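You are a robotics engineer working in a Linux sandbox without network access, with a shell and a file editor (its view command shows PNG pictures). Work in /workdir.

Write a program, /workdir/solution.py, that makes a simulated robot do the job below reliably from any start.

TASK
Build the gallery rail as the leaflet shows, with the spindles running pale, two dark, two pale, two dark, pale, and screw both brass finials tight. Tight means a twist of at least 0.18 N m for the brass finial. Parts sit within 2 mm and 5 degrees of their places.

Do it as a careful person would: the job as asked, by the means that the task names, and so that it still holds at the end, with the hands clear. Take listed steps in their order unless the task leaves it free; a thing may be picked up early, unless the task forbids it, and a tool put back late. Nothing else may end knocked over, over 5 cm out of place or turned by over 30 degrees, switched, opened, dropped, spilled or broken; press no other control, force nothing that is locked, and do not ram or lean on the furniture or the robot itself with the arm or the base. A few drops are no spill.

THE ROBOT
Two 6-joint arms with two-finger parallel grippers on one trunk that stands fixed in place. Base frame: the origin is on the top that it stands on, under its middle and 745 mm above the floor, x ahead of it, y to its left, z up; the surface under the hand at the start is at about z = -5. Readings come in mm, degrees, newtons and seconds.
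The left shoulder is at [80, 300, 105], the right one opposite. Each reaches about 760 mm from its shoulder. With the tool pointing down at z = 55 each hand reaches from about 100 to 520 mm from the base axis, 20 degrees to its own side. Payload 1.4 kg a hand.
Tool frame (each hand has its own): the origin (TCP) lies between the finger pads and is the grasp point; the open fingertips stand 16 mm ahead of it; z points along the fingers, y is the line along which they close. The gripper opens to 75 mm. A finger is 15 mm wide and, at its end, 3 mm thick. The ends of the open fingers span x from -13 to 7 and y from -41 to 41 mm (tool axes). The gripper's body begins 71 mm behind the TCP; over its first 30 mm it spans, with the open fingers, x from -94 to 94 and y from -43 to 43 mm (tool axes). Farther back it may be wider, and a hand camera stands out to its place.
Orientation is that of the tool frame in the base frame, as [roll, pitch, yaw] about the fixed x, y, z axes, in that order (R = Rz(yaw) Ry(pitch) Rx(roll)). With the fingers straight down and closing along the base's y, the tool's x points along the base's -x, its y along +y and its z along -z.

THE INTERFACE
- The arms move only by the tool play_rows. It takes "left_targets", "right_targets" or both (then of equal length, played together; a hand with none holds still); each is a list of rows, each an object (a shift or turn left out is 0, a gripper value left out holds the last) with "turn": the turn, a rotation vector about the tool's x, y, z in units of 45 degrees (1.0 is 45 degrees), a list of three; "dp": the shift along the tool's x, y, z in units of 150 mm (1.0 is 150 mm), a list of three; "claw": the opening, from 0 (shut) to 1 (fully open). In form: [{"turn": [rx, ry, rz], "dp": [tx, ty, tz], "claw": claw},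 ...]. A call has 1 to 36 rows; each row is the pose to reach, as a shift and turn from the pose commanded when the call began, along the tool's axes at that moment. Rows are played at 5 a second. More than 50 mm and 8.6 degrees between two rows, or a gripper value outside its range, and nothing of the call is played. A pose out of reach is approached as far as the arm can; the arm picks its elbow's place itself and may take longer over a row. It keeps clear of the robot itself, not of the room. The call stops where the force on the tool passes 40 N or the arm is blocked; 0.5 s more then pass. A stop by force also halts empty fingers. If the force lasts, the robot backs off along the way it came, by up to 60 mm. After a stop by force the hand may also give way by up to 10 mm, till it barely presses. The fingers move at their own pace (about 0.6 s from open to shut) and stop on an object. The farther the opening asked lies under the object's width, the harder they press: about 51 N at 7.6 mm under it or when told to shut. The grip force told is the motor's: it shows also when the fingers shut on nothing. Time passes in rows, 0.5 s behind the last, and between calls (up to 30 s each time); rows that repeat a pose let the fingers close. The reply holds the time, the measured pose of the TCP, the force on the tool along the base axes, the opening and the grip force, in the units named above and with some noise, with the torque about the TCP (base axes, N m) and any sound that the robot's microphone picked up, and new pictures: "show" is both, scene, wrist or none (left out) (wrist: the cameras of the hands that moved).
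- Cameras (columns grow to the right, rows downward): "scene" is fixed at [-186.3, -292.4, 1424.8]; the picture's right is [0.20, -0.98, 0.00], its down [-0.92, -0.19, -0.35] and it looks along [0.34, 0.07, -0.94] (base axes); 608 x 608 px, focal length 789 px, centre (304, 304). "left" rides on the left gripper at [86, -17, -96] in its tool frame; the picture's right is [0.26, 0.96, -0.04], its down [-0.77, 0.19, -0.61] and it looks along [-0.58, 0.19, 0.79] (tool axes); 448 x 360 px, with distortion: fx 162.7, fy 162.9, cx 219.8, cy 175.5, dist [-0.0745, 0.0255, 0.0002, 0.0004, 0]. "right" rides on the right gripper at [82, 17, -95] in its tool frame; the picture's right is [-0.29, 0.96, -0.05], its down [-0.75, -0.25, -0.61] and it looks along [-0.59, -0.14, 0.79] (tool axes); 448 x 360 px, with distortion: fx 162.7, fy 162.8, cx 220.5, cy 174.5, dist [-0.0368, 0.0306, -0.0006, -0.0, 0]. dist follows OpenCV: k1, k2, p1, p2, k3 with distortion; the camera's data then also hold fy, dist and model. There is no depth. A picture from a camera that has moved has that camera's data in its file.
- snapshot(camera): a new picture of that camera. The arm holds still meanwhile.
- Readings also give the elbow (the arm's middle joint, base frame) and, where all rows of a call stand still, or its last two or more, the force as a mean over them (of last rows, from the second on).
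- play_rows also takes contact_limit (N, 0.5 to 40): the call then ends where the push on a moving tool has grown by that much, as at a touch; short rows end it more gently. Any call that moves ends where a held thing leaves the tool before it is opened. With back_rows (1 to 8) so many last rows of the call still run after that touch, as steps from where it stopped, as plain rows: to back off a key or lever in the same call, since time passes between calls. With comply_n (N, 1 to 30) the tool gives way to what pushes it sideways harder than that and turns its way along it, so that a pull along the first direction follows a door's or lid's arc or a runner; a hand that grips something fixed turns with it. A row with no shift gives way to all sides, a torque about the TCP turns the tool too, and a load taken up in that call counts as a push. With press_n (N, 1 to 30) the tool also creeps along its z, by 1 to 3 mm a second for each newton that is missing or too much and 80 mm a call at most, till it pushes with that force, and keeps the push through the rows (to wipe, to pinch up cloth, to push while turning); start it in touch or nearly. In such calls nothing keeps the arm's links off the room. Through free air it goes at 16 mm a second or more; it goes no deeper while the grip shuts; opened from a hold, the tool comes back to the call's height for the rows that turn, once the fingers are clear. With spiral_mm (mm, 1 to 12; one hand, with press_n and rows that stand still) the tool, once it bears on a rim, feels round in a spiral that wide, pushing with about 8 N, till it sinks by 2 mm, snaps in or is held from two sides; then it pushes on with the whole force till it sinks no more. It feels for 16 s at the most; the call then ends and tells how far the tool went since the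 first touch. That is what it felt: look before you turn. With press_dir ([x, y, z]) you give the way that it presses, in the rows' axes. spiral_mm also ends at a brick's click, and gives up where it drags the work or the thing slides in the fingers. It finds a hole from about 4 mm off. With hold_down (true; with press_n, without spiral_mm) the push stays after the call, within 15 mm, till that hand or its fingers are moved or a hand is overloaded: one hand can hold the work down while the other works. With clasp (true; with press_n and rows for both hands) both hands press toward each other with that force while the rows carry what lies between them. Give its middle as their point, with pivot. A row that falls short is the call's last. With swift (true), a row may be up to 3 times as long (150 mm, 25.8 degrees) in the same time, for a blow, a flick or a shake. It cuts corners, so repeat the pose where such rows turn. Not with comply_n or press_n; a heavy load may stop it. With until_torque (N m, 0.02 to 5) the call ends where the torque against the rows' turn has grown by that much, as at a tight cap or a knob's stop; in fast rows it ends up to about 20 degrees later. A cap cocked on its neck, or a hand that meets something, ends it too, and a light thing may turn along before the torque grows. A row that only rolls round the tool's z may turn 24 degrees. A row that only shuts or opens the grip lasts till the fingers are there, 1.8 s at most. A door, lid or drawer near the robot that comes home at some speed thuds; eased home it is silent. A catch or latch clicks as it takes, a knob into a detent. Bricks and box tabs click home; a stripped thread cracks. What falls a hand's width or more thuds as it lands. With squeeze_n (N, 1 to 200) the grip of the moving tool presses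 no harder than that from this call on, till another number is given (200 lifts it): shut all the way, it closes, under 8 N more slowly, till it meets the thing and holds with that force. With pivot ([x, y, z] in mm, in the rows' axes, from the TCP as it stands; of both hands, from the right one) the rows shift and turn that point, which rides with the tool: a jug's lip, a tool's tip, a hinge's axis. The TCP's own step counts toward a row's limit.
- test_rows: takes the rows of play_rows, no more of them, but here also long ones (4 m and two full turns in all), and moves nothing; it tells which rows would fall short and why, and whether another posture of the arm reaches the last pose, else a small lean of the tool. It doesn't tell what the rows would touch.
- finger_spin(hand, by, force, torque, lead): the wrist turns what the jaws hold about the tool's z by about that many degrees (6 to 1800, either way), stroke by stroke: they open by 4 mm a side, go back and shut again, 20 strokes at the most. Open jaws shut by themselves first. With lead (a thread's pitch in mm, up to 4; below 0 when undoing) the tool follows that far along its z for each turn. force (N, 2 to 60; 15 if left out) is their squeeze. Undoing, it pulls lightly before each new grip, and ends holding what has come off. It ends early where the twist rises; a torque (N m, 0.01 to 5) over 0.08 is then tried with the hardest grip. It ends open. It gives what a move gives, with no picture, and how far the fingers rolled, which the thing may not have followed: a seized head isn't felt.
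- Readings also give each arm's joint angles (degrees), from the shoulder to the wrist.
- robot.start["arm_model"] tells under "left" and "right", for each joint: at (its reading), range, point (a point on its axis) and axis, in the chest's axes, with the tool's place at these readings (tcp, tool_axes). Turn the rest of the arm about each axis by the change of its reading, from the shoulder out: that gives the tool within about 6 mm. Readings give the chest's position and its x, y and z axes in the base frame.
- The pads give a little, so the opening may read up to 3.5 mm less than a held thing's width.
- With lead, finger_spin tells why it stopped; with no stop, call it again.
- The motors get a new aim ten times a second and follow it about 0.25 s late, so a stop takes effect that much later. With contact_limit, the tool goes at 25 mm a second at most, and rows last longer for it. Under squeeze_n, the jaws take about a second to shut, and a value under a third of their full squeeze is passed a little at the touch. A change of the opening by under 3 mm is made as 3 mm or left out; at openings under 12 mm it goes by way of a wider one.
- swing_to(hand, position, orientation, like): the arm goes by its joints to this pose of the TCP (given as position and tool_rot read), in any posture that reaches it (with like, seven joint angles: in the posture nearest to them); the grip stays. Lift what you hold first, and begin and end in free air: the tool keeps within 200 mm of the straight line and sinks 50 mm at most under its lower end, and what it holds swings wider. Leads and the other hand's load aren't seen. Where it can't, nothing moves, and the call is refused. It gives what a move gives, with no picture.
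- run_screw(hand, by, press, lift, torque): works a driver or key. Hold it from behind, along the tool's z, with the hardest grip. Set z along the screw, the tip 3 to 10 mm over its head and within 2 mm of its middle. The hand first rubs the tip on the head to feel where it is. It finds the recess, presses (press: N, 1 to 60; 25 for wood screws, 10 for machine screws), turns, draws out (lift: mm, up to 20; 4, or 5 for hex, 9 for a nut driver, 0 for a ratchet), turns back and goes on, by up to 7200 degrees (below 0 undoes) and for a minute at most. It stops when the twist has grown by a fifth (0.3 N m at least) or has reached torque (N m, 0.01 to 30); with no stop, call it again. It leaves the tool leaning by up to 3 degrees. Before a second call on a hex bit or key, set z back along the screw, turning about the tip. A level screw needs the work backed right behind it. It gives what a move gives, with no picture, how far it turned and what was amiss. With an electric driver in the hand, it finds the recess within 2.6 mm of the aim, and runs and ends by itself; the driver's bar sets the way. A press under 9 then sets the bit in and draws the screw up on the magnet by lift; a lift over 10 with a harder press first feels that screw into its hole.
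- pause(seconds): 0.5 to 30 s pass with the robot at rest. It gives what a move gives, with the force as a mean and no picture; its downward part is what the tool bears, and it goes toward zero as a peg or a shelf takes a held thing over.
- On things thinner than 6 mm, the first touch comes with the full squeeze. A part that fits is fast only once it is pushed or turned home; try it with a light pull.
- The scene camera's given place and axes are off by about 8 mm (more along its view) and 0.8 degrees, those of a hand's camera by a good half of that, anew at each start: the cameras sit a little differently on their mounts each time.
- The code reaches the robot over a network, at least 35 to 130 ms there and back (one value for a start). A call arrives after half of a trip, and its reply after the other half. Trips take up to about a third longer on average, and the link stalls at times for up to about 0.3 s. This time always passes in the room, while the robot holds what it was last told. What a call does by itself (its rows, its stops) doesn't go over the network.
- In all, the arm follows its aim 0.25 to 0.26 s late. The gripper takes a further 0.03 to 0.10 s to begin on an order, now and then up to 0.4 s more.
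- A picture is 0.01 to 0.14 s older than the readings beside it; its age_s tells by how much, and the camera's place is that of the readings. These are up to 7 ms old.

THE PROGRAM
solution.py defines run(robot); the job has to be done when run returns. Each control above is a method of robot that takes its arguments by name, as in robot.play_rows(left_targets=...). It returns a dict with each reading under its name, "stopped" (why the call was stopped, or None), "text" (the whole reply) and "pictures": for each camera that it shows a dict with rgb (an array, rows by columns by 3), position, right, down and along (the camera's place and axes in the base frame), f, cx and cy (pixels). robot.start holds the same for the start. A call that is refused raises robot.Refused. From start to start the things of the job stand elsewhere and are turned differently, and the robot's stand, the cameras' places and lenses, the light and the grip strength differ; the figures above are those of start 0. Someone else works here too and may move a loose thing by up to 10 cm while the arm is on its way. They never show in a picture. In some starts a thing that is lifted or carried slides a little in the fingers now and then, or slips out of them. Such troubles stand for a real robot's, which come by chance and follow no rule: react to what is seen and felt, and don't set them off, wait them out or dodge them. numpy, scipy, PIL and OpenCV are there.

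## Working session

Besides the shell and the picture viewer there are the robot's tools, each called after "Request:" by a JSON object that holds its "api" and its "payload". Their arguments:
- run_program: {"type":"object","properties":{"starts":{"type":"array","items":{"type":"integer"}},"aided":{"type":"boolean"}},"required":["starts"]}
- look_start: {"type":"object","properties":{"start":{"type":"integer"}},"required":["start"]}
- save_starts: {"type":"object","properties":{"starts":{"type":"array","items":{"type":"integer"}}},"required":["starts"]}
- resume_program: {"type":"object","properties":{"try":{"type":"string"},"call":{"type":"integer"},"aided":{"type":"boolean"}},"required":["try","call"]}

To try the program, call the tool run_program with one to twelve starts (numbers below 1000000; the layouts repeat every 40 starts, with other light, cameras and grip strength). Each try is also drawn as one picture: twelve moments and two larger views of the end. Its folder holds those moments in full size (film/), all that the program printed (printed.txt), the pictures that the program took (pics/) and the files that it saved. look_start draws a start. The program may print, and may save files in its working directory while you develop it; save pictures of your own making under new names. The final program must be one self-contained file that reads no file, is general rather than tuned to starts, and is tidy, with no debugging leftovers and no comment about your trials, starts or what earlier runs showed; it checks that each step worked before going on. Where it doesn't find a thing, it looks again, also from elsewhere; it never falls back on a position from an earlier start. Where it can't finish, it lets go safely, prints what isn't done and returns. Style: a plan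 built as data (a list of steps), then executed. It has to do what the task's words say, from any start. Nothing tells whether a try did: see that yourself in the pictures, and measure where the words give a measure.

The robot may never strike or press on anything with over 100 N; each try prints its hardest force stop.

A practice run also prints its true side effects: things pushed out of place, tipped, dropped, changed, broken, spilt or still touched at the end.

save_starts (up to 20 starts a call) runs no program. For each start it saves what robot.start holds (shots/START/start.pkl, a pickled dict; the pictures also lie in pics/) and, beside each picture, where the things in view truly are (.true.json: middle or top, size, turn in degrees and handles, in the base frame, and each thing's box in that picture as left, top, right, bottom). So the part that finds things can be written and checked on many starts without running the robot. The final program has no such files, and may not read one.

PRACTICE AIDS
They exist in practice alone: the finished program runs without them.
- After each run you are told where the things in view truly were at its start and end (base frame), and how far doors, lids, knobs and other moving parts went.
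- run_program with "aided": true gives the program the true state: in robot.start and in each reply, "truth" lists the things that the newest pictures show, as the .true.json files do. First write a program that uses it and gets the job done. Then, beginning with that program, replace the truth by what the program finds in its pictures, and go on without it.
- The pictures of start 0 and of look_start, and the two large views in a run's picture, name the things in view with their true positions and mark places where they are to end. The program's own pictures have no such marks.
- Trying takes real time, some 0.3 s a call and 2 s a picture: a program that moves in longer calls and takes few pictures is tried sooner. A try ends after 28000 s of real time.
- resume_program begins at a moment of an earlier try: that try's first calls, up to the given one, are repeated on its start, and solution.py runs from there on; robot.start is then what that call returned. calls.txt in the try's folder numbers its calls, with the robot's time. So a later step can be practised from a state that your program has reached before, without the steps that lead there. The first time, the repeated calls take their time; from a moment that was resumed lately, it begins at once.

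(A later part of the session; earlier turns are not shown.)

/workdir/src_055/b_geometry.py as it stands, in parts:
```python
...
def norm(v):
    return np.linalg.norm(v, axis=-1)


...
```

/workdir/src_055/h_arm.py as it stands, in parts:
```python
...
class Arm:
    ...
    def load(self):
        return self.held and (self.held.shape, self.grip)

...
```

View /workdir/v/end216.png

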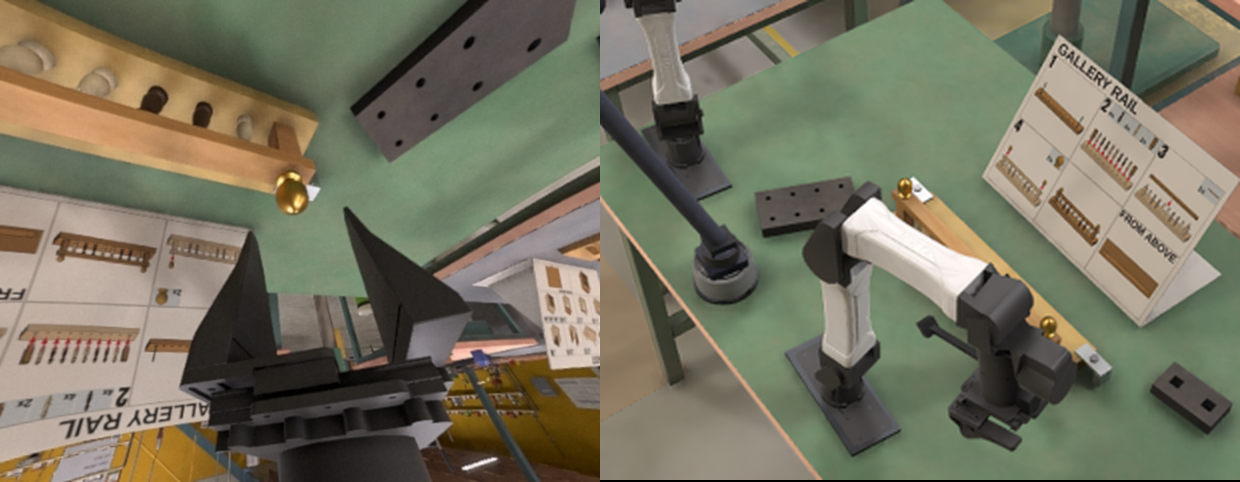

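Request:
{"api": "run_program", "payload": {"starts": [221,222,223,224,225,226]}}

```text
start 221: the program ran to its end; ended at 1356 s after 857 calls; force stops 0; side effects: none; picture: runs/057_start221/film.png
truly, at the start (base frame, mm): ash spindle middle [516.0, 380.0, 46.0], turned 106.0 degrees; walnut spindle middle [483.0, 342.0, 46.0], turned 35.0 degrees; walnut spindle middle [416.0, 399.0, 46.0], turned 175.0 degrees; ash spindle middle [450.0, 370.0, 46.0], turned 76.0 degrees; ash spindle middle [549.0, 352.0, 46.0], turned 82.0 degrees; walnut spindle middle [482.0, 409.0, 46.0], turned -68.0 degrees; walnut spindle middle [517.0, 313.0, 46.0], turned 54.0 degrees; ash spindle middle [449.0, 437.0, 46.0], turned 147.0 degrees; gallery post middle [141.0, 3.0, 34.0], turned 160.0 degrees; gallery post middle [175.0, -195.0, 34.0], turned 52.0 degrees; top rail middle [435.0, -19.0, 4.0], turned -92.0 degrees; brass finial middle [144.0, -228.0, 9.0], turned -122.0 degrees; brass finial middle [162.0, -87.0, 9.0], turned -26.0 degrees; post block middle [368.0, -303.0, 8.0], turned 32.0 degrees; spindle block middle [483.0, 375.0, 8.0], turned -130.0 degrees; gallery rail leaflet middle [589.0, 0.0, 128.0], turned -95.0 degrees
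truly, at the end (base frame, mm): ash spindle middle [280.0, 34.0, 50.0], turned -25.0 degrees; walnut spindle middle [298.0, 112.0, 50.0], turned -41.0 degrees; walnut spindle middle [262.0, -44.0, 50.0], turned 52.0 degrees; ash spindle middle [289.0, 73.0, 50.0], turned 1.0 degrees; ash spindle middle [254.0, -83.0, 50.0], turned -25.0 degrees; walnut spindle middle [271.0, -5.0, 50.0], turned -156.0 degrees; walnut spindle middle [307.0, 151.0, 50.0], turned -11.0 degrees; ash spindle middle [316.0, 190.0, 50.0], turned 15.0 degrees; gallery post middle [325.0, 229.0, 45.0], turned -103.0 degrees; gallery post middle [245.0, -122.0, 45.0], turned -13.0 degrees; top rail middle [285.0, 54.0, 92.0], turned -103.0 degrees; brass finial middle [325.0, 229.0, 117.0], turned -154.0 degrees; brass finial middle [245.0, -122.0, 117.0], turned 127.0 degrees; post block middle [368.0, -303.0, 8.0], turned 32.0 degrees; spindle block middle [482.0, 375.0, 8.0], turned -130.0 degrees
Trying to lay the finials within reach: the finial slipped out of the fingers.
Trying to put the left finial on its rod: the finial does not show in the fingers as it should.
The gallery rail is built and both finials are tight.

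start 222: the program ran to its end; ended at 1119 s after 563 calls; force stops 0; side effects: none; picture: runs/057_start222/film.png
truly, at the start (base frame, mm): ash spindle middle [283.0, 156.0, 46.0], turned -68.0 degrees; walnut spindle middle [371.0, 147.0, 46.0], turned 1.0 degrees; walnut spindle middle [409.0, 92.0, 46.0], turned 41.0 degrees; ash spindle middle [322.0, 102.0, 46.0], turned 2.0 degrees; ash spindle middle [365.0, 97.0, 46.0], turned 118.0 degrees; walnut spindle middle [414.0, 142.0, 46.0], turned 81.0 degrees; walnut spindle middle [327.0, 151.0, 46.0], turned 122.0 degrees; ash spindle middle [278.0, 107.0, 46.0], turned 175.0 degrees; gallery post middle [240.0, -563.0, 34.0], turned 26.0 degrees; gallery post middle [263.0, -666.0, 34.0], turned 157.0 degrees; top rail middle [430.0, -168.0, 4.0], turned -74.0 degrees; brass finial middle [289.0, -597.0, 9.0], turned 6.0 degrees; brass finial middle [196.0, -415.0, 9.0], turned 173.0 degrees; spindle block middle [346.0, 124.0, 8.0], turned -96.0 degrees; gallery rail leaflet middle [619.0, -204.0, 129.0], turned -87.0 degrees; post block middle [420.0, -614.0, 8.0], turned -49.0 degrees
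truly, at the end (base frame, mm): ash spindle middle [277.0, -88.0, 50.0], turned -151.0 degrees; walnut spindle middle [289.0, -288.0, 50.0], turned -125.0 degrees; walnut spindle middle [291.0, -328.0, 50.0], turned -83.0 degrees; ash spindle middle [286.0, -248.0, 50.0], turned -138.0 degrees; ash spindle middle [293.0, -367.0, 50.0], turned -15.0 degrees; walnut spindle middle [279.0, -128.0, 50.0], turned 31.0 degrees; walnut spindle middle [282.0, -168.0, 50.0], turned 69.0 degrees; ash spindle middle [284.0, -208.0, 50.0], turned 122.0 degrees; gallery post middle [274.0, -48.0, 45.0], turned -177.0 degrees; gallery post middle [296.0, -407.0, 45.0], turned -176.0 degrees; top rail middle [286.0, -228.0, 92.0], turned -87.0 degrees; brass finial middle [274.0, -48.0, 117.0], turned -175.0 degrees; brass finial middle [296.0, -407.0, 117.0], turned 122.0 degrees; post block middle [420.0, -614.0, 8.0], turned -49.0 degrees
The gallery rail is built and both finials are tight.

start 223: the program ran to its end; ended at 1109 s after 611 calls; force stops 0; side effects: none; picture: runs/057_start223/film.png
truly, at the start (base frame, mm): ash spindle middle [450.0, 357.0, 47.0], turned -88.0 degrees; walnut spindle middle [449.0, 291.0, 47.0], turned 95.0 degrees; walnut spindle middle [481.0, 261.0, 47.0], turned 59.0 degrees; ash spindle middle [417.0, 321.0, 47.0], turned 88.0 degrees; ash spindle middle [515.0, 298.0, 47.0], turned 107.0 degrees; walnut spindle middle [483.0, 328.0, 47.0], turned -21.0 degrees; walnut spindle middle [384.0, 350.0, 47.0], turned -75.0 degrees; ash spindle middle [418.0, 387.0, 47.0], turned 10.0 degrees; gallery post middle [455.0, -234.0, 36.0], turned -172.0 degrees; gallery post middle [302.0, -409.0, 36.0],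 turned 17.0 degrees; top rail middle [171.0, -11.0, 5.0], turned -84.0 degrees; brass finial middle [364.0, -295.0, 10.0], turned -141.0 degrees; brass finial middle [265.0, -207.0, 10.0], turned 113.0 degrees; spindle block middle [450.0, 324.0, 9.0], turned -133.0 degrees; post block middle [472.0, -385.0, 9.0], turned -132.0 degrees; gallery rail leaflet middle [644.0, -69.0, 130.0], turned -82.0 degrees
truly, at the end (base frame, mm): ash spindle middle [323.0, -16.0, 51.0], turned 178.0 degrees; walnut spindle middle [327.0, -96.0, 51.0], turned 83.0 degrees; walnut spindle middle [319.0, 64.0, 51.0], turned -1.0 degrees; ash spindle middle [332.0, -176.0, 51.0], turned 18.0 degrees; ash spindle middle [317.0, 104.0, 51.0], turned 33.0 degrees; walnut spindle middle [321.0, 24.0, 51.0], turned -92.0 degrees; walnut spindle middle [330.0, -136.0, 51.0], turned -117.0 degrees; ash spindle middle [325.0, -56.0, 51.0], turned -98.0 degrees; gallery post middle [334.0, -216.0, 47.0], turned -176.0 degrees; gallery post middle [315.0, 144.0, 47.0], turned 94.0 degrees; top rail middle [324.0, -36.0, 93.0], turned -87.0 degrees; brass finial middle [334.0, -216.0, 118.0], turned 168.0 degrees; brass finial middle [315.0, 144.0, 118.0], turned -116.0 degrees; post block middle [472.0, -385.0, 9.0], turned -132.0 degrees; spindle block middle [449.0, 324.0, 9.0], turned -132.0 degrees
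The gallery rail is built and both finials are tight.

start 224: the program ran to its end; ended at 1067 s after 607 calls; force stops 0; side effects: none; picture: runs/057_start224/film.png
truly, at the start (base frame, mm): ash spindle middle [469.0, 68.0, 42.0], turned -31.0 degrees; walnut spindle middle [512.0, 79.0, 42.0], turned -156.0 degrees; walnut spindle middle [427.0, 56.0, 42.0], turned 121.0 degrees; ash spindle middle [384.0, 45.0, 42.0], turned -60.0 degrees; ash spindle middle [457.0, 116.0, 42.0], turned -116.0 degrees; walnut spindle middle [499.0, 127.0, 42.0], turned -159.0 degrees; walnut spindle middle [414.0, 105.0, 42.0], turned -80.0 degrees; ash spindle middle [372.0, 93.0, 42.0], turned 112.0 degrees; gallery post middle [220.0, -728.0, 30.0], turned 0.0 degrees; gallery post middle [288.0, -499.0, 30.0], turned -18.0 degrees; top rail middle [468.0, -181.0, 0.0], turned -98.0 degrees; brass finial middle [178.0, -303.0, 5.0], turned 77.0 degrees; brass finial middle [151.0, -447.0, 5.0], turned 172.0 degrees; gallery rail leaflet middle [635.0, -263.0, 125.0], turned -91.0 degrees; spindle block middle [442.0, 86.0, 4.0], turned -75.0 degrees; post block middle [398.0, -574.0, 22.0], turned -86.0 degrees
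truly, at the end (base frame, mm): ash spindle middle [298.0, -264.0, 46.0], turned -9.0 degrees; walnut spindle middle [294.0, -303.0, 46.0], turned -143.0 degrees; walnut spindle middle [309.0, -144.0, 46.0], turned 174.0 degrees; ash spindle middle [286.0, -383.0, 46.0], turned 155.0 degrees; walnut spindle middle [290.0, -343.0, 46.0], turned 176.0 degrees; walnut spindle middle [305.0, -184.0, 46.0], turned -53.0 degrees; ash spindle middle [302.0, -224.0, 46.0], turned 157.0 degrees; gallery post middle [316.0, -64.0, 41.0], turned 175.0 degrees; gallery post middle [282.0, -423.0, 41.0], turned -5.0 degrees; top rail middle [300.0, -244.0, 88.0], turned -95.0 degrees; brass finial middle [317.0, -64.0, 113.0], turned -144.0 degrees; brass finial middle [283.0, -423.0, 113.0], turned 115.0 degrees; post block middle [398.0, -574.0, 22.0], turned -86.0 degrees
The gallery rail is built and both finials are tight.

start 225: the program ran to its end; ended at 1117 s after 600 calls; force stops 0; side effects: none; picture: runs/057_start225/film.png
truly, at the start (base frame, mm): ash spindle middle [538.0, 216.0, 41.0], turned -9.0 degrees; walnut spindle middle [422.0, 297.0, 41.0], turned -137.0 degrees; walnut spindle middle [410.0, 249.0, 41.0], turned -81.0 degrees; ash spindle middle [496.0, 227.0, 41.0], turned -89.0 degrees; ash spindle middle [453.0, 238.0, 41.0], turned 143.0 degrees; walnut spindle middle [550.0, 265.0, 41.0], turned 17.0 degrees; walnut spindle middle [508.0, 276.0, 41.0], turned -165.0 degrees; ash spindle middle [465.0, 286.0, 41.0], turned 26.0 degrees; gallery post middle [398.0, -397.0, 29.0], turned 90.0 degrees; gallery post middle [343.0, -410.0, 29.0], turned 95.0 degrees; top rail middle [494.0, -143.0, -1.0], turned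 -90.0 degrees; brass finial middle [294.0, -65.0, 4.0], turned 18.0 degrees; brass finial middle [185.0, -130.0, 4.0], turned 131.0 degrees; spindle block middle [480.0, 257.0, 3.0], turned -104.0 degrees; post block middle [500.0, -439.0, 3.0], turned -114.0 degrees; gallery rail leaflet middle [645.0, -118.0, 123.0], turned -84.0 degrees
truly, at the end (base frame, mm): ash spindle middle [347.0, -117.0, 45.0], turned -74.0 degrees; walnut spindle middle [355.0, -197.0, 45.0], turned -142.0 degrees; walnut spindle middle [334.0, 2.0, 45.0], turned -126.0 degrees; ash spindle middle [330.0, 42.0, 45.0], turned -159.0 degrees; ash spindle middle [343.0, -77.0, 45.0], turned 95.0 degrees; walnut spindle middle [351.0, -157.0, 45.0], turned -39.0 degrees; walnut spindle middle [338.0, -38.0, 45.0], turned 143.0 degrees; ash spindle middle [360.0, -237.0, 45.0], turned -41.0 degrees; gallery post middle [364.0, -276.0, 40.0], turned 95.0 degrees; gallery post middle [325.0, 82.0, 40.0], turned -173.0 degrees; top rail middle [345.0, -97.0, 87.0], turned -84.0 degrees; brass finial middle [364.0, -276.0, 112.0], turned -108.0 degrees; brass finial middle [325.0, 82.0, 112.0], turned -101.0 degrees; post block middle [500.0, -439.0, 3.0], turned -114.0 degrees
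The gallery rail is built and both finials are tight.

start 226: the program ran to its end; ended at 1382 s after 896 calls; force stops 0; side effects: none; picture: runs/057_start226/film.png
truly, at the start (base frame, mm): ash spindle middle [372.0, 379.0, 44.0], turned 23.0 degrees; walnut spindle middle [384.0, 314.0, 44.0], turned 55.0 degrees; walnut spindle middle [411.0, 349.0, 44.0], turned 17.0 degrees; ash spindle middle [358.0, 279.0, 44.0], turned -171.0 degrees; ash spindle middle [331.0, 244.0, 44.0], turned 122.0 degrees; walnut spindle middle [345.0, 344.0, 44.0], turned 3.0 degrees; walnut spindle middle [291.0, 275.0, 44.0], turned 92.0 degrees; ash spindle middle [318.0, 310.0, 44.0], turned -14.0 degrees; gallery post middle [177.0, -74.0, 32.0], turned 153.0 degrees; gallery post middle [393.0, -281.0, 32.0], turned -123.0 degrees; top rail middle [470.0, -77.0, 2.0], turned -80.0 degrees; brass finial middle [344.0, -320.0, 7.0], turned 156.0 degrees; brass finial middle [636.0, -315.0, 7.0], turned -54.0 degrees; spindle block middle [351.0, 312.0, 6.0], turned -38.0 degrees; post block middle [455.0, -429.0, 6.0], turned 67.0 degrees; gallery rail leaflet middle [621.0, -37.0, 126.0], turned -84.0 degrees
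truly, at the end (base frame, mm): walnut spindle middle [328.0, 4.0, 48.0], turned -17.0 degrees; ash spindle middle [335.0, -36.0, 48.0], turned 119.0 degrees; ash spindle middle [342.0, -75.0, 48.0], turned 66.0 degrees; walnut spindle middle [357.0, -154.0, 48.0], turned -117.0 degrees; walnut spindle middle [349.0, -114.0, 48.0], turned -43.0 degrees; ash spindle middle [364.0, -193.0, 48.0], turned -76.0 degrees; gallery post middle [306.0, 122.0, 43.0], turned -170.0 degrees; gallery post middle [371.0, -232.0, 43.0], turned -79.0 degrees; top rail middle [339.0, -55.0, 90.0], turned -80.0 degrees; brass finial middle [306.0, 122.0, 115.0], turned -95.0 degrees; brass finial middle [371.0, -232.0, 115.0], turned 158.0 degrees; spindle block middle [350.0, 312.0, 6.0], turned -38.0 degrees; post block middle [455.0, -429.0, 6.0], turned 67.0 degrees
Trying to put the right finial on its rod: the finial does not show where it was.
Trying to put the right finial on its rod: the finial does not find its way in.
The gallery rail is built and both finials are tight.
```

```bash
cd /workdir && python - <<'E'
from PIL import Image
import glob
W=Image.new('RGB',(1200,482))
for i,s in enumerate((224,226)):
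    f=sorted(glob.glob(f'runs/057_start{s}/pics/*.png'))[-4];print(f)
    W.paste(Image.open(f).resize((600,482),Image.LANCZOS),(600*i,0))
W.save('v/end224.png')
E
cmp solution.py final_056.py && echo same
```

```text
runs/057_start224/pics/550_right.png
runs/057_start226/pics/836_left.png
same
```

View /workdir/v/end224.png

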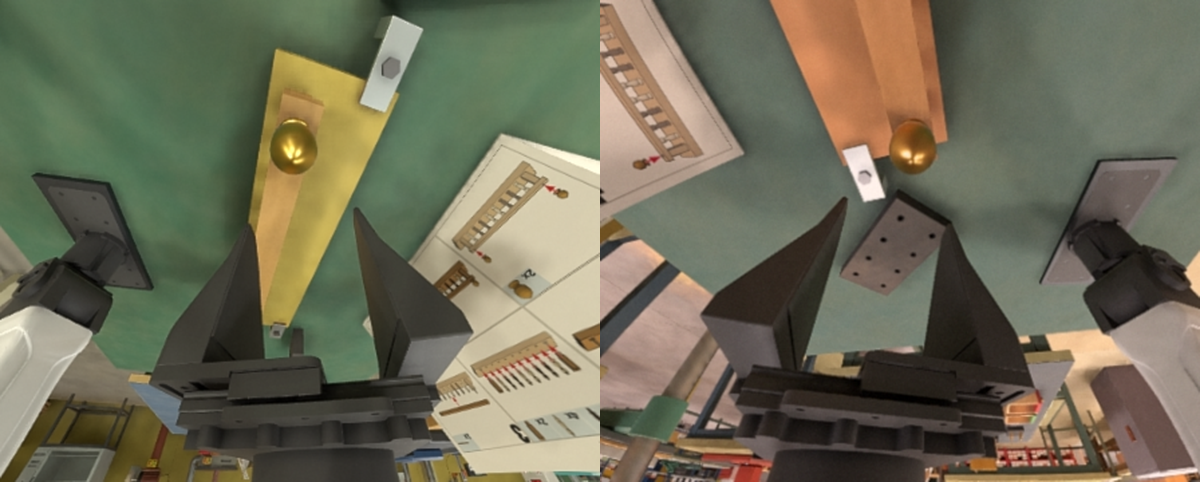

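```bash
cd /workdir && cat runs/057_start224/pics/550_right.json | head -c 500; echo; cat > side.py <<'E'
"""side.py run x y ...: latest hand pictures that see that spindle place from the side"""
import sys,glob,json,numpy as np
from PIL import Image
A=sys.argv[1:];n=len(A)//3;W=Image.new('RGB',(600*n,482))
for i in range(n):
    p=np.array([float(A[3*i+1]),float(A[3*i+2]),50]);best=None
    for f in sorted(glob.glob(f'runs/{A[3*i]}/pics/*t.json'),key=lambda f:int(f.split('/')[-1].split('_')[0]))[::-1]:
        c=json.load(open(f));d=p-c['position'];z=d@c['along'];u,v=d@c['right']/z,d@c['down']/z
        if z>0 and abs(u)<.8 and -.85<v<0 and abs(d[0])/np.linalg.norm(d)>.55 and np.linalg.norm(d)<300: best=f;break
    print(best);W.paste(Image.open(best[:-4]+'png').resize((600,482),Image.LANCZOS),(600*i,0))
W.save('v/side.png')
E
python side.py 057_start224 312 -104 057_start226 317 63
```

```text
{"position": [309.0, -16.0, 258.4], "right": [0.9796, 0.1983, 0.0317], "down": [0.1266, -0.7323, 0.669], "along": [0.1559, -0.6514, -0.7426], "f": 173.4, "cx": 226.6, "cy": 184.4, "fy": 173.3, "dist": [-0.0619, 0.0128, -0.0007, -0.0007, 0], "model": "radial", "age_s": 0.08}
runs/057_start224/pics/499_right.json
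runs/057_start226/pics/533_right.json
```

View /workdir/v/side.png

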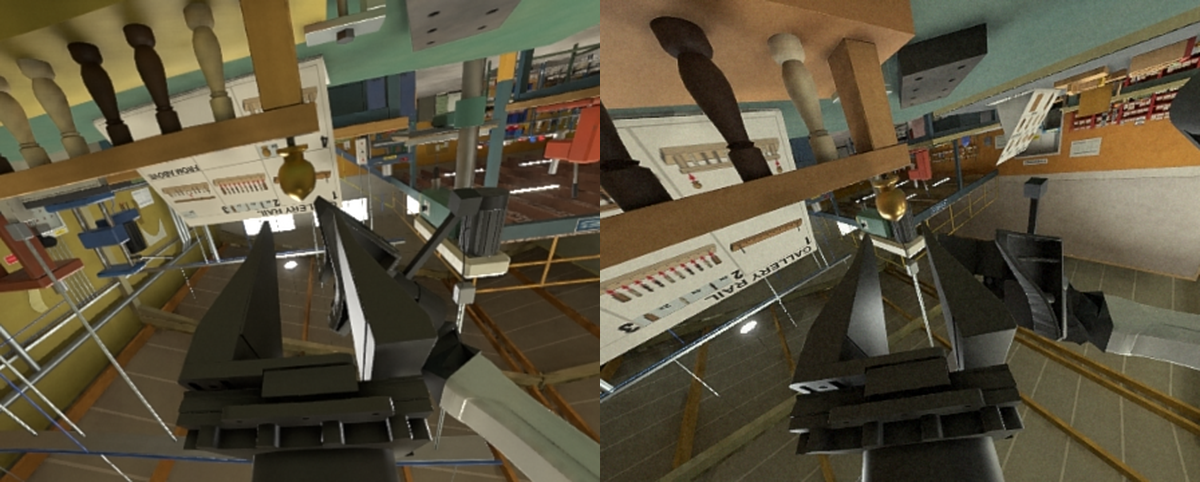

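Request:
{"api": "run_program", "payload": {"starts": [237,238,239,240,241,242]}}

```text
start 237: the program ran to its end; ended at 1190 s after 674 calls; force stops 0; side effects: none; picture: runs/058_start237/film.png
truly, at the start (base frame, mm): ash spindle middle [366.0, 98.0, 50.0], turned -90.0 degrees; walnut spindle middle [326.0, 79.0, 50.0], turned -63.0 degrees; walnut spindle middle [246.0, 42.0, 50.0], turned 177.0 degrees; ash spindle middle [265.0, 106.0, 50.0], turned 144.0 degrees; ash spindle middle [305.0, 124.0, 50.0], turned -113.0 degrees; walnut spindle middle [345.0, 143.0, 50.0], turned 168.0 degrees; walnut spindle middle [225.0, 87.0, 50.0], turned 16.0 degrees; ash spindle middle [286.0, 61.0, 50.0], turned 116.0 degrees; gallery post middle [639.0, -653.0, 38.0], turned -171.0 degrees; gallery post middle [337.0, -561.0, 38.0], turned 57.0 degrees; top rail middle [454.0, -204.0, 7.0], turned -53.0 degrees; brass finial middle [295.0, -392.0, 12.0], turned 173.0 degrees; brass finial middle [500.0, -674.0, 12.0], turned 177.0 degrees; spindle block middle [295.0, 93.0, 11.0], turned -65.0 degrees; gallery rail leaflet middle [572.0, -81.0, 132.0], turned -62.0 degrees; post block middle [665.0, -477.0, 11.0], turned -56.0 degrees
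truly, at the end (base frame, mm): ash spindle middle [271.0, -133.0, 54.0], turned -114.0 degrees; walnut spindle middle [292.0, -167.0, 54.0], turned -89.0 degrees; walnut spindle middle [313.0, -201.0, 54.0], turned 89.0 degrees; ash spindle middle [356.0, -269.0, 54.0], turned 60.0 degrees; ash spindle middle [419.0, -371.0, 54.0], turned 136.0 degrees; walnut spindle middle [398.0, -337.0, 54.0], turned 83.0 degrees; walnut spindle middle [377.0, -303.0, 54.0], turned -114.0 degrees; ash spindle middle [334.0, -235.0, 54.0], turned 90.0 degrees; gallery post middle [440.0, -405.0, 49.0], turned 123.0 degrees; gallery post middle [250.0, -99.0, 49.0], turned 122.0 degrees; top rail middle [345.0, -252.0, 95.0], turned -58.0 degrees; brass finial middle [440.0, -405.0, 120.0], turned -155.0 degrees; brass finial middle [250.0, -99.0, 120.0], turned 116.0 degrees
The gallery rail is built and both finials are tight.

start 238: the program ran to its end; ended at 1218 s after 689 calls; force stops 0; side effects: none; picture: runs/058_start238/film.png
truly, at the start (base frame, mm): ash spindle middle [299.0, 152.0, 42.0], turned -162.0 degrees; walnut spindle middle [257.0, 163.0, 42.0], turned -114.0 degrees; walnut spindle middle [172.0, 187.0, 42.0], turned 99.0 degrees; ash spindle middle [215.0, 175.0, 42.0], turned 98.0 degrees; ash spindle middle [271.0, 212.0, 42.0], turned 14.0 degrees; walnut spindle middle [313.0, 200.0, 42.0], turned -132.0 degrees; walnut spindle middle [228.0, 223.0, 42.0], turned -16.0 degrees; ash spindle middle [186.0, 235.0, 42.0], turned 76.0 degrees; gallery post middle [472.0, -386.0, 31.0], turned -95.0 degrees; gallery post middle [220.0, -189.0, 31.0], turned -160.0 degrees; top rail middle [447.0, -57.0, 0.0], turned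 -95.0 degrees; brass finial middle [309.0, -364.0, 5.0], turned 154.0 degrees; brass finial middle [141.0, -466.0, 5.0], turned -69.0 degrees; spindle block middle [243.0, 193.0, 4.0], turned -106.0 degrees; post block middle [307.0, -498.0, 22.0], turned -88.0 degrees; gallery rail leaflet middle [599.0, -107.0, 125.0], turned -100.0 degrees
truly, at the end (base frame, mm): ash spindle middle [305.0, 22.0, 46.0], turned 130.0 degrees; walnut spindle middle [300.0, -58.0, 46.0], turned -161.0 degrees; walnut spindle middle [292.0, -178.0, 46.0], turned 39.0 degrees; ash spindle middle [294.0, -138.0, 46.0], turned 35.0 degrees; ash spindle middle [297.0, -98.0, 46.0], turned -54.0 degrees; walnut spindle middle [302.0, -18.0, 46.0], turned 176.0 degrees; walnut spindle middle [289.0, -217.0, 46.0], turned -8.0 degrees; ash spindle middle [286.0, -257.0, 46.0], turned -21.0 degrees; gallery post middle [284.0, -297.0, 42.0], turned -94.0 degrees; gallery post middle [307.0, 62.0, 42.0], turned -94.0 degrees; top rail middle [296.0, -118.0, 88.0], turned -94.0 degrees; brass finial middle [307.0, 62.0, 113.0], turned -123.0 degrees; brass finial middle [284.0, -297.0, 113.0], turned -118.0 degrees; post block middle [307.0, -498.0, 22.0], turned -88.0 degrees; spindle block middle [243.0, 194.0, 4.0], turned -106.0 degrees
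The gallery rail is built and both finials are tight.

start 239: the program ran to its end; ended at 1119 s after 570 calls; force stops 0; side effects: none; picture: runs/058_start239/film.png
truly, at the start (base frame, mm): ash spindle middle [257.0, 108.0, 50.0], turned -144.0 degrees; walnut spindle middle [288.0, 140.0, 50.0], turned -52.0 degrees; walnut spindle middle [262.0, 42.0, 50.0], turned 51.0 degrees; ash spindle middle [293.0, 73.0, 50.0], turned -19.0 degrees; ash spindle middle [318.0, 171.0, 50.0], turned -34.0 degrees; walnut spindle middle [324.0, 105.0, 50.0], turned 36.0 degrees; walnut spindle middle [354.0, 136.0, 50.0], turned 114.0 degrees; ash spindle middle [226.0, 76.0, 50.0], turned -42.0 degrees; gallery post middle [496.0, -591.0, 38.0], turned -8.0 degrees; gallery post middle [248.0, -734.0, 38.0], turned 80.0 degrees; top rail middle [487.0, -220.0, 8.0], turned 86.0 degrees; brass finial middle [235.0, -515.0, 13.0], turned 40.0 degrees; brass finial middle [229.0, -632.0, 13.0], turned 82.0 degrees; spindle block middle [290.0, 106.0, 12.0], turned -44.0 degrees; gallery rail leaflet middle [643.0, -307.0, 132.0], turned -88.0 degrees; post block middle [413.0, -552.0, 12.0], turned -104.0 degrees
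truly, at the end (base frame, mm): walnut spindle middle [318.0, -314.0, 54.0], turned -117.0 degrees; walnut spindle middle [326.0, -114.0, 54.0], turned 88.0 degrees; ash spindle middle [321.0, -234.0, 54.0], turned -78.0 degrees; ash spindle middle [317.0, -354.0, 54.0], turned -112.0 degrees; walnut spindle middle [325.0, -154.0, 54.0], turned 77.0 degrees; walnut spindle middle [320.0, -274.0, 54.0], turned 50.0 degrees; ash spindle middle [323.0, -194.0, 54.0], turned -101.0 degrees; gallery post middle [329.0, -34.0, 49.0], turned 88.0 degrees; gallery post middle [315.0, -393.0, 49.0], turned 178.0 degrees; top rail middle [322.0, -214.0, 96.0], turned 88.0 degrees; brass finial middle [329.0, -34.0, 121.0], turned -108.0 degrees; brass finial middle [315.0, -394.0, 121.0], turned 119.0 degrees; post block middle [413.0, -552.0, 12.0], turned -104.0 degrees
The gallery rail is built and both finials are tight.

start 240: the program ran to its end; ended at 1018 s after 582 calls; force stops 0; side effects: none; picture: runs/058_start240/film.png
truly, at the start (base frame, mm): ash spindle middle [325.0, 89.0, 46.0], turned 29.0 degrees; walnut spindle middle [282.0, 140.0, 46.0], turned -35.0 degrees; walnut spindle middle [193.0, 91.0, 46.0], turned 50.0 degrees; ash spindle middle [326.0, 139.0, 46.0], turned -65.0 degrees; ash spindle middle [281.0, 90.0, 46.0], turned 143.0 degrees; walnut spindle middle [237.0, 90.0, 46.0], turned 32.0 degrees; walnut spindle middle [238.0, 140.0, 46.0], turned 115.0 degrees; ash spindle middle [194.0, 141.0, 46.0], turned 158.0 degrees; gallery post middle [476.0, -470.0, 34.0], turned -87.0 degrees; top rail middle [436.0, -233.0, 3.0], turned 109.0 degrees; brass finial middle [286.0, -633.0, 8.0], turned 48.0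 degrees; brass finial middle [498.0, -520.0, 8.0], turned -61.0 degrees; spindle block middle [259.0, 115.0, 7.0], turned -91.0 degrees; post block middle [334.0, -536.0, 7.0], turned -47.0 degrees; gallery rail leaflet middle [557.0, -67.0, 128.0], turned -80.0 degrees
truly, at the end (base frame, mm): ash spindle middle [243.0, -185.0, 50.0], turned -9.0 degrees; walnut spindle middle [234.0, -106.0, 50.0], turned -72.0 degrees; walnut spindle middle [239.0, -145.0, 50.0], turned 76.0 degrees; ash spindle middle [230.0, -66.0, 50.0], turned -115.0 degrees; ash spindle middle [248.0, -225.0, 50.0], turned -178.0 degrees; walnut spindle middle [253.0, -265.0, 50.0], turned -96.0 degrees; walnut spindle middle [258.0, -304.0, 50.0], turned -13.0 degrees; ash spindle middle [262.0, -344.0, 50.0], turned 93.0 degrees; gallery post middle [267.0, -384.0, 45.0], turned 97.0 degrees; gallery post middle [225.0, -26.0, 45.0], turned 8.0 degrees; top rail middle [246.0, -205.0, 91.0], turned 97.0 degrees; brass finial middle [225.0, -26.0, 116.0], turned -82.0 degrees; brass finial middle [267.0, -384.0, 116.0], turned -149.0 degrees; post block middle [334.0, -536.0, 7.0], turned -47.0 degrees
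The gallery rail is built and both finials are tight.

start 241: the program ran to its end; ended at 1440 s after 906 calls; force stops 2, the hardest at 46 N; side effects: none; picture: runs/058_start241/film.png
truly, at the start (base frame, mm): ash spindle middle [365.0, 125.0, 48.0], turned -171.0 degrees; walnut spindle middle [334.0, 156.0, 48.0], turned 120.0 degrees; walnut spindle middle [428.0, 63.0, 48.0], turned 102.0 degrees; ash spindle middle [463.0, 99.0, 48.0], turned 56.0 degrees; ash spindle middle [432.0, 130.0, 48.0], turned 139.0 degrees; walnut spindle middle [397.0, 94.0, 48.0], turned 59.0 degrees; walnut spindle middle [401.0, 161.0, 48.0], turned 75.0 degrees; ash spindle middle [370.0, 192.0, 48.0], turned 78.0 degrees; gallery post middle [414.0, -493.0, 36.0], turned 42.0 degrees; gallery post middle [129.0, -190.0, 36.0], turned -157.0 degrees; top rail middle [339.0, -232.0, 6.0], turned -107.0 degrees; brass finial middle [166.0, -475.0, 11.0], turned 1.0 degrees; brass finial middle [208.0, -394.0, 11.0], turned 141.0 degrees; gallery rail leaflet middle [521.0, -192.0, 131.0], turned -104.0 degrees; spindle block middle [399.0, 128.0, 10.0], turned -135.0 degrees; post block middle [290.0, -543.0, 10.0], turned -104.0 degrees
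truly, at the end (base frame, mm): ash spindle middle [201.0, -296.0, 52.0], turned 119.0 degrees; walnut spindle middle [210.0, -256.0, 52.0], turned 37.0 degrees; walnut spindle middle [251.0, -61.0, 52.0], turned 55.0 degrees; ash spindle middle [259.0, -21.0, 52.0], turned -22.0 degrees; ash spindle middle [234.0, -139.0, 52.0], turned 98.0 degrees; walnut spindle middle [243.0, -100.0, 52.0], turned 29.0 degrees; walnut spindle middle [218.0, -217.0, 52.0], turned 15.0 degrees; ash spindle middle [226.0, -178.0, 52.0], turned 23.0 degrees; gallery post middle [267.0, 18.0, 47.0], turned 168.0 degrees; gallery post middle [193.0, -335.0, 47.0], turned -102.0 degrees; top rail middle [231.0, -159.0, 94.0], turned -102.0 degrees; brass finial middle [267.0, 18.0, 119.0], turned -102.0 degrees; brass finial middle [193.0, -335.0, 119.0], turned 93.0 degrees; post block middle [290.0, -543.0, 10.0], turned -104.0 degrees
Trying to set the left post on its rod: the hand met something on its way to the post.
Trying to set the right post on its rod: the post has gone down beside its rod.
Trying to set the right post on its rod: the post has gone down beside its rod.
Trying to set the right post on its rod: the post does not show where it was.
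The gallery rail is built and both finials are tight.

start 242: the program ran to its end; ended at 1204 s after 690 calls; force stops 0; side effects: none; picture: runs/058_start242/film.png
truly, at the start (base frame, mm): ash spindle middle [148.0, -4.0, 42.0], turned 6.0 degrees; walnut spindle middle [211.0, -25.0, 42.0], turned -51.0 degrees; walnut spindle middle [249.0, -3.0, 42.0], turned -93.0 degrees; ash spindle middle [135.0, -70.0, 42.0], turned -101.0 degrees; ash spindle middle [186.0, 18.0, 42.0], turned -17.0 degrees; walnut spindle middle [110.0, -27.0, 42.0], turned -21.0 degrees; walnut spindle middle [173.0, -47.0, 42.0], turned 15.0 degrees; ash spindle middle [224.0, 40.0, 42.0], turned -121.0 degrees; gallery post middle [361.0, -380.0, 30.0], turned -122.0 degrees; gallery post middle [413.0, -548.0, 30.0], turned 166.0 degrees; top rail middle [458.0, -97.0, 0.0], turned -42.0 degrees; brass finial middle [696.0, -602.0, 5.0], turned 174.0 degrees; brass finial middle [494.0, -411.0, 5.0], turned -43.0 degrees; post block middle [676.0, -402.0, 4.0], turned -107.0 degrees; gallery rail leaflet middle [580.0, -19.0, 124.0], turned -46.0 degrees; spindle block middle [179.0, -15.0, 4.0], turned -60.0 degrees
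truly, at the end (base frame, mm): ash spindle middle [416.0, -261.0, 46.0], turned -103.0 degrees; walnut spindle middle [361.0, -202.0, 46.0], turned -103.0 degrees; walnut spindle middle [334.0, -173.0, 46.0], turned -170.0 degrees; ash spindle middle [497.0, -349.0, 46.0], turned 172.0 degrees; ash spindle middle [388.0, -231.0, 46.0], turned -111.0 degrees; walnut spindle middle [443.0, -290.0, 46.0], turned -132.0 degrees; walnut spindle middle [470.0, -319.0, 46.0], turned -95.0 degrees; ash spindle middle [306.0, -144.0, 46.0], turned 131.0 degrees; gallery post middle [279.0, -115.0, 41.0], turned -47.0 degrees; gallery post middle [525.0, -378.0, 41.0], turned 133.0 degrees; top rail middle [402.0, -246.0, 88.0], turned -47.0 degrees; brass finial middle [525.0, -378.0, 113.0], turned -137.0 degrees; brass finial middle [279.0, -115.0, 113.0], turned -31.0 degrees
Trying to lay the finials within reach: the hand met something on its way to the finial.
The gallery rail is built and both finials are tight.
```

```bash
cd /workdir && python side.py 058_start239 328 -74; grep -v -E "play_rows$|snapshot$" runs/058_start241/calls.txt | head; python - <<'E'
import glob,json,numpy as np
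F=sorted(glob.glob('runs/058_start241/pics/*t.json'),key=lambda f:int(f.split('/')[-1].split('_')[0]))
o=[]
for f in F:
    n=int(f.split('/')[-1].split('_')[0])
    if 150<n<380: o.append(f"{n}{f.split('_')[-1][0]}{np.round(np.array(json.load(open(f))['position'])/10).astype(int).tolist()}".replace(' ',''))
print(' '.join(o))
E
```

```text
runs/058_start239/pics/286_right.json
153r[23,-10,23] 154l[20,17,16] 156r[23,-9,22] 157l[20,17,16] 159r[23,-9,22] 160l[20,17,16] 162r[23,-9,22] 163l[20,17,16] 165r[23,-9,22] 166l[20,17,16] 168r[23,-9,20] 169l[20,17,16] 172r[23,-9,13] 173l[20,17,16] 175r[23,-9,13] 176l[20,17,16] 178r[23,-9,13] 179l[20,17,16] 182r[23,-9,11] 183l[20,17,16] 187r[22,-11,15] 188l[20,17,16] 191l[26,-11,11] 193l[24,-12,9] 204l[27,39,10] 207l[25,39,7] 209l[27,40,6] 215l[20,-21,18] 217l[20,-21,17] 219l[20,-21,16] 221l[20,-20,19] 224l[20,-21,17] 226l[20,-21,17] 228l[20,-21,17] 230l[20,-21,17] 232l[20,-21,17] 235l[20,-21,18] 236r[22,-41,23] 238l[20,-21,18] 239r[22,-41,23] 241l[20,-21,16] 242r[22,-41,23] 244l[20,-21,18] 245r[22,-41,23] 247l[20,-21,17] 248r[22,-41,23] 250l[20,-21,16] 251r[22,-41,23] 255l[20,-23,13] 256r[22,-41,23] 258l[20,-23,13] 259r[22,-41,23] 261l[20,-23,13] 262r[22,-41,23] 276l[17,47,17] 278l[17,47,18] 280l[17,47,16] 288l[20,-21,18] 290l[19,-21,16] 292l[20,-21,17] 294l[20,-21,17] 296l[20,-21,17] 298l[20,-21,15] 301l[20,-23,12] 303l[20,-24,10] 305l[20,-24,9] 316l[32,34,18] 318l[29,37,17] 320l[29,37,15] 323l[28,38,21] 325l[39,21,20] 328l[17,38,20] 330l[36,31,24] 332l[23,41,12] 334l[24,40,10] 344l[25,25,12] 346l[21,40,18] 348l[21,39,16] 356l[20,-21,19] 357r[17,-43,22] 359l[20,-21,17] 360r[17,-43,22] 363l[20,-21,18] 364r[17,-43,22] 366l[20,-21,17] 367r[17,-43,22] 369l[20,-21,18] 370r[17,-43,22] 372l[20,-21,17] 373r[17,-43,22] 375l[20,-21,19] 376r[17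,-43,22] 378l[20,-21,17] 379r[17,-43,22]
```

View /workdir/v/side.png

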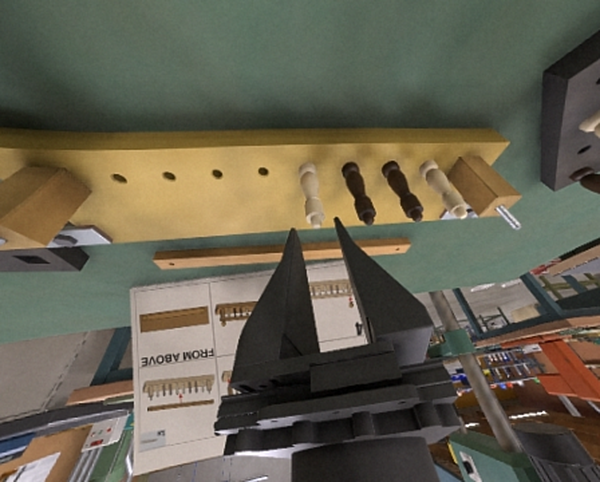

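```bash
cd /workdir && python - <<'E'
from PIL import Image
F=['251_right','256_right','262_right','298_left','305_left','320_left']
W=Image.new('RGB',(3*448,720))
for i,f in enumerate(F): W.paste(Image.open(f'runs/058_start241/pics/{f}.png'),((i%3)*448,(i//3)*360))
W.save('v/p241.png')
E
```

```text
(no output)
```

View /workdir/v/p241.png

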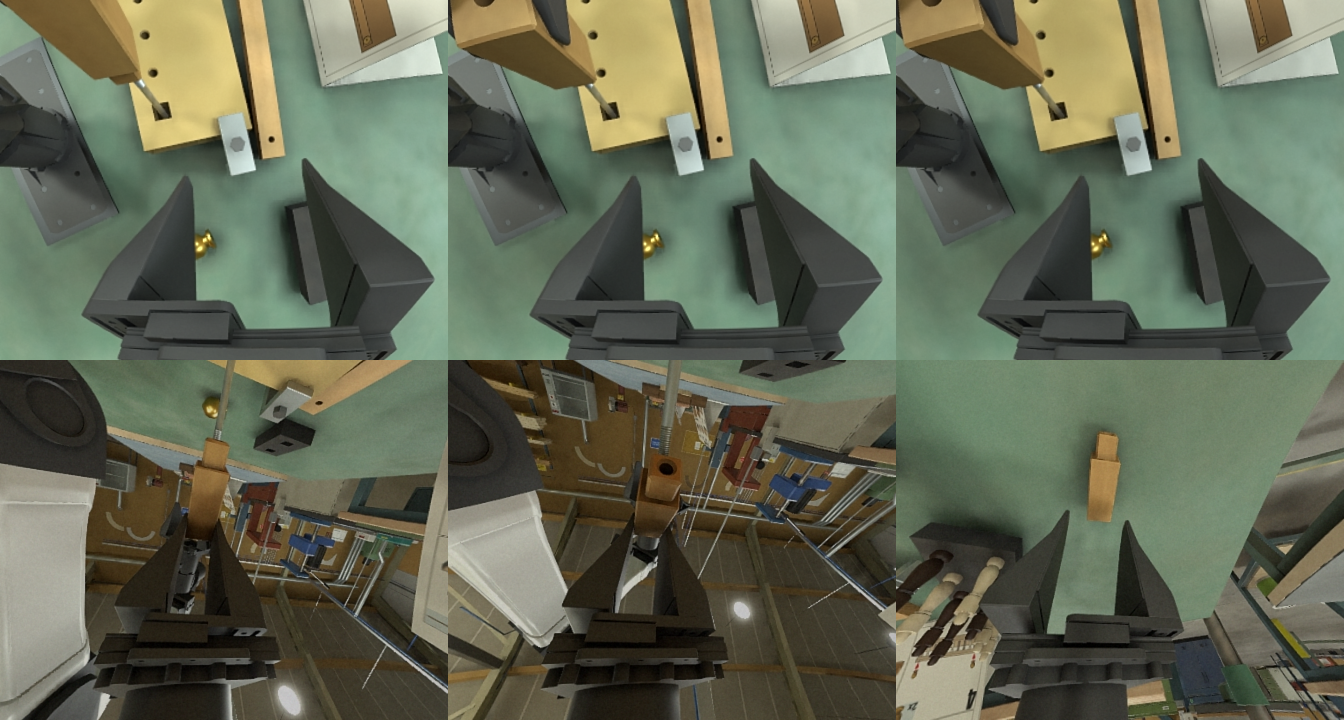

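```bash
cd /workdir && cmp solution.py runs/058_start241/solution.py && cmp solution.py runs/056_start215/solution.py && echo identical; grep -cE "open\(|pickle|truth|# dev" solution.py; tail -4 solution.py
```

```text
identical
0


def run(robot):
    execute(Bench(robot), make_plan())
```

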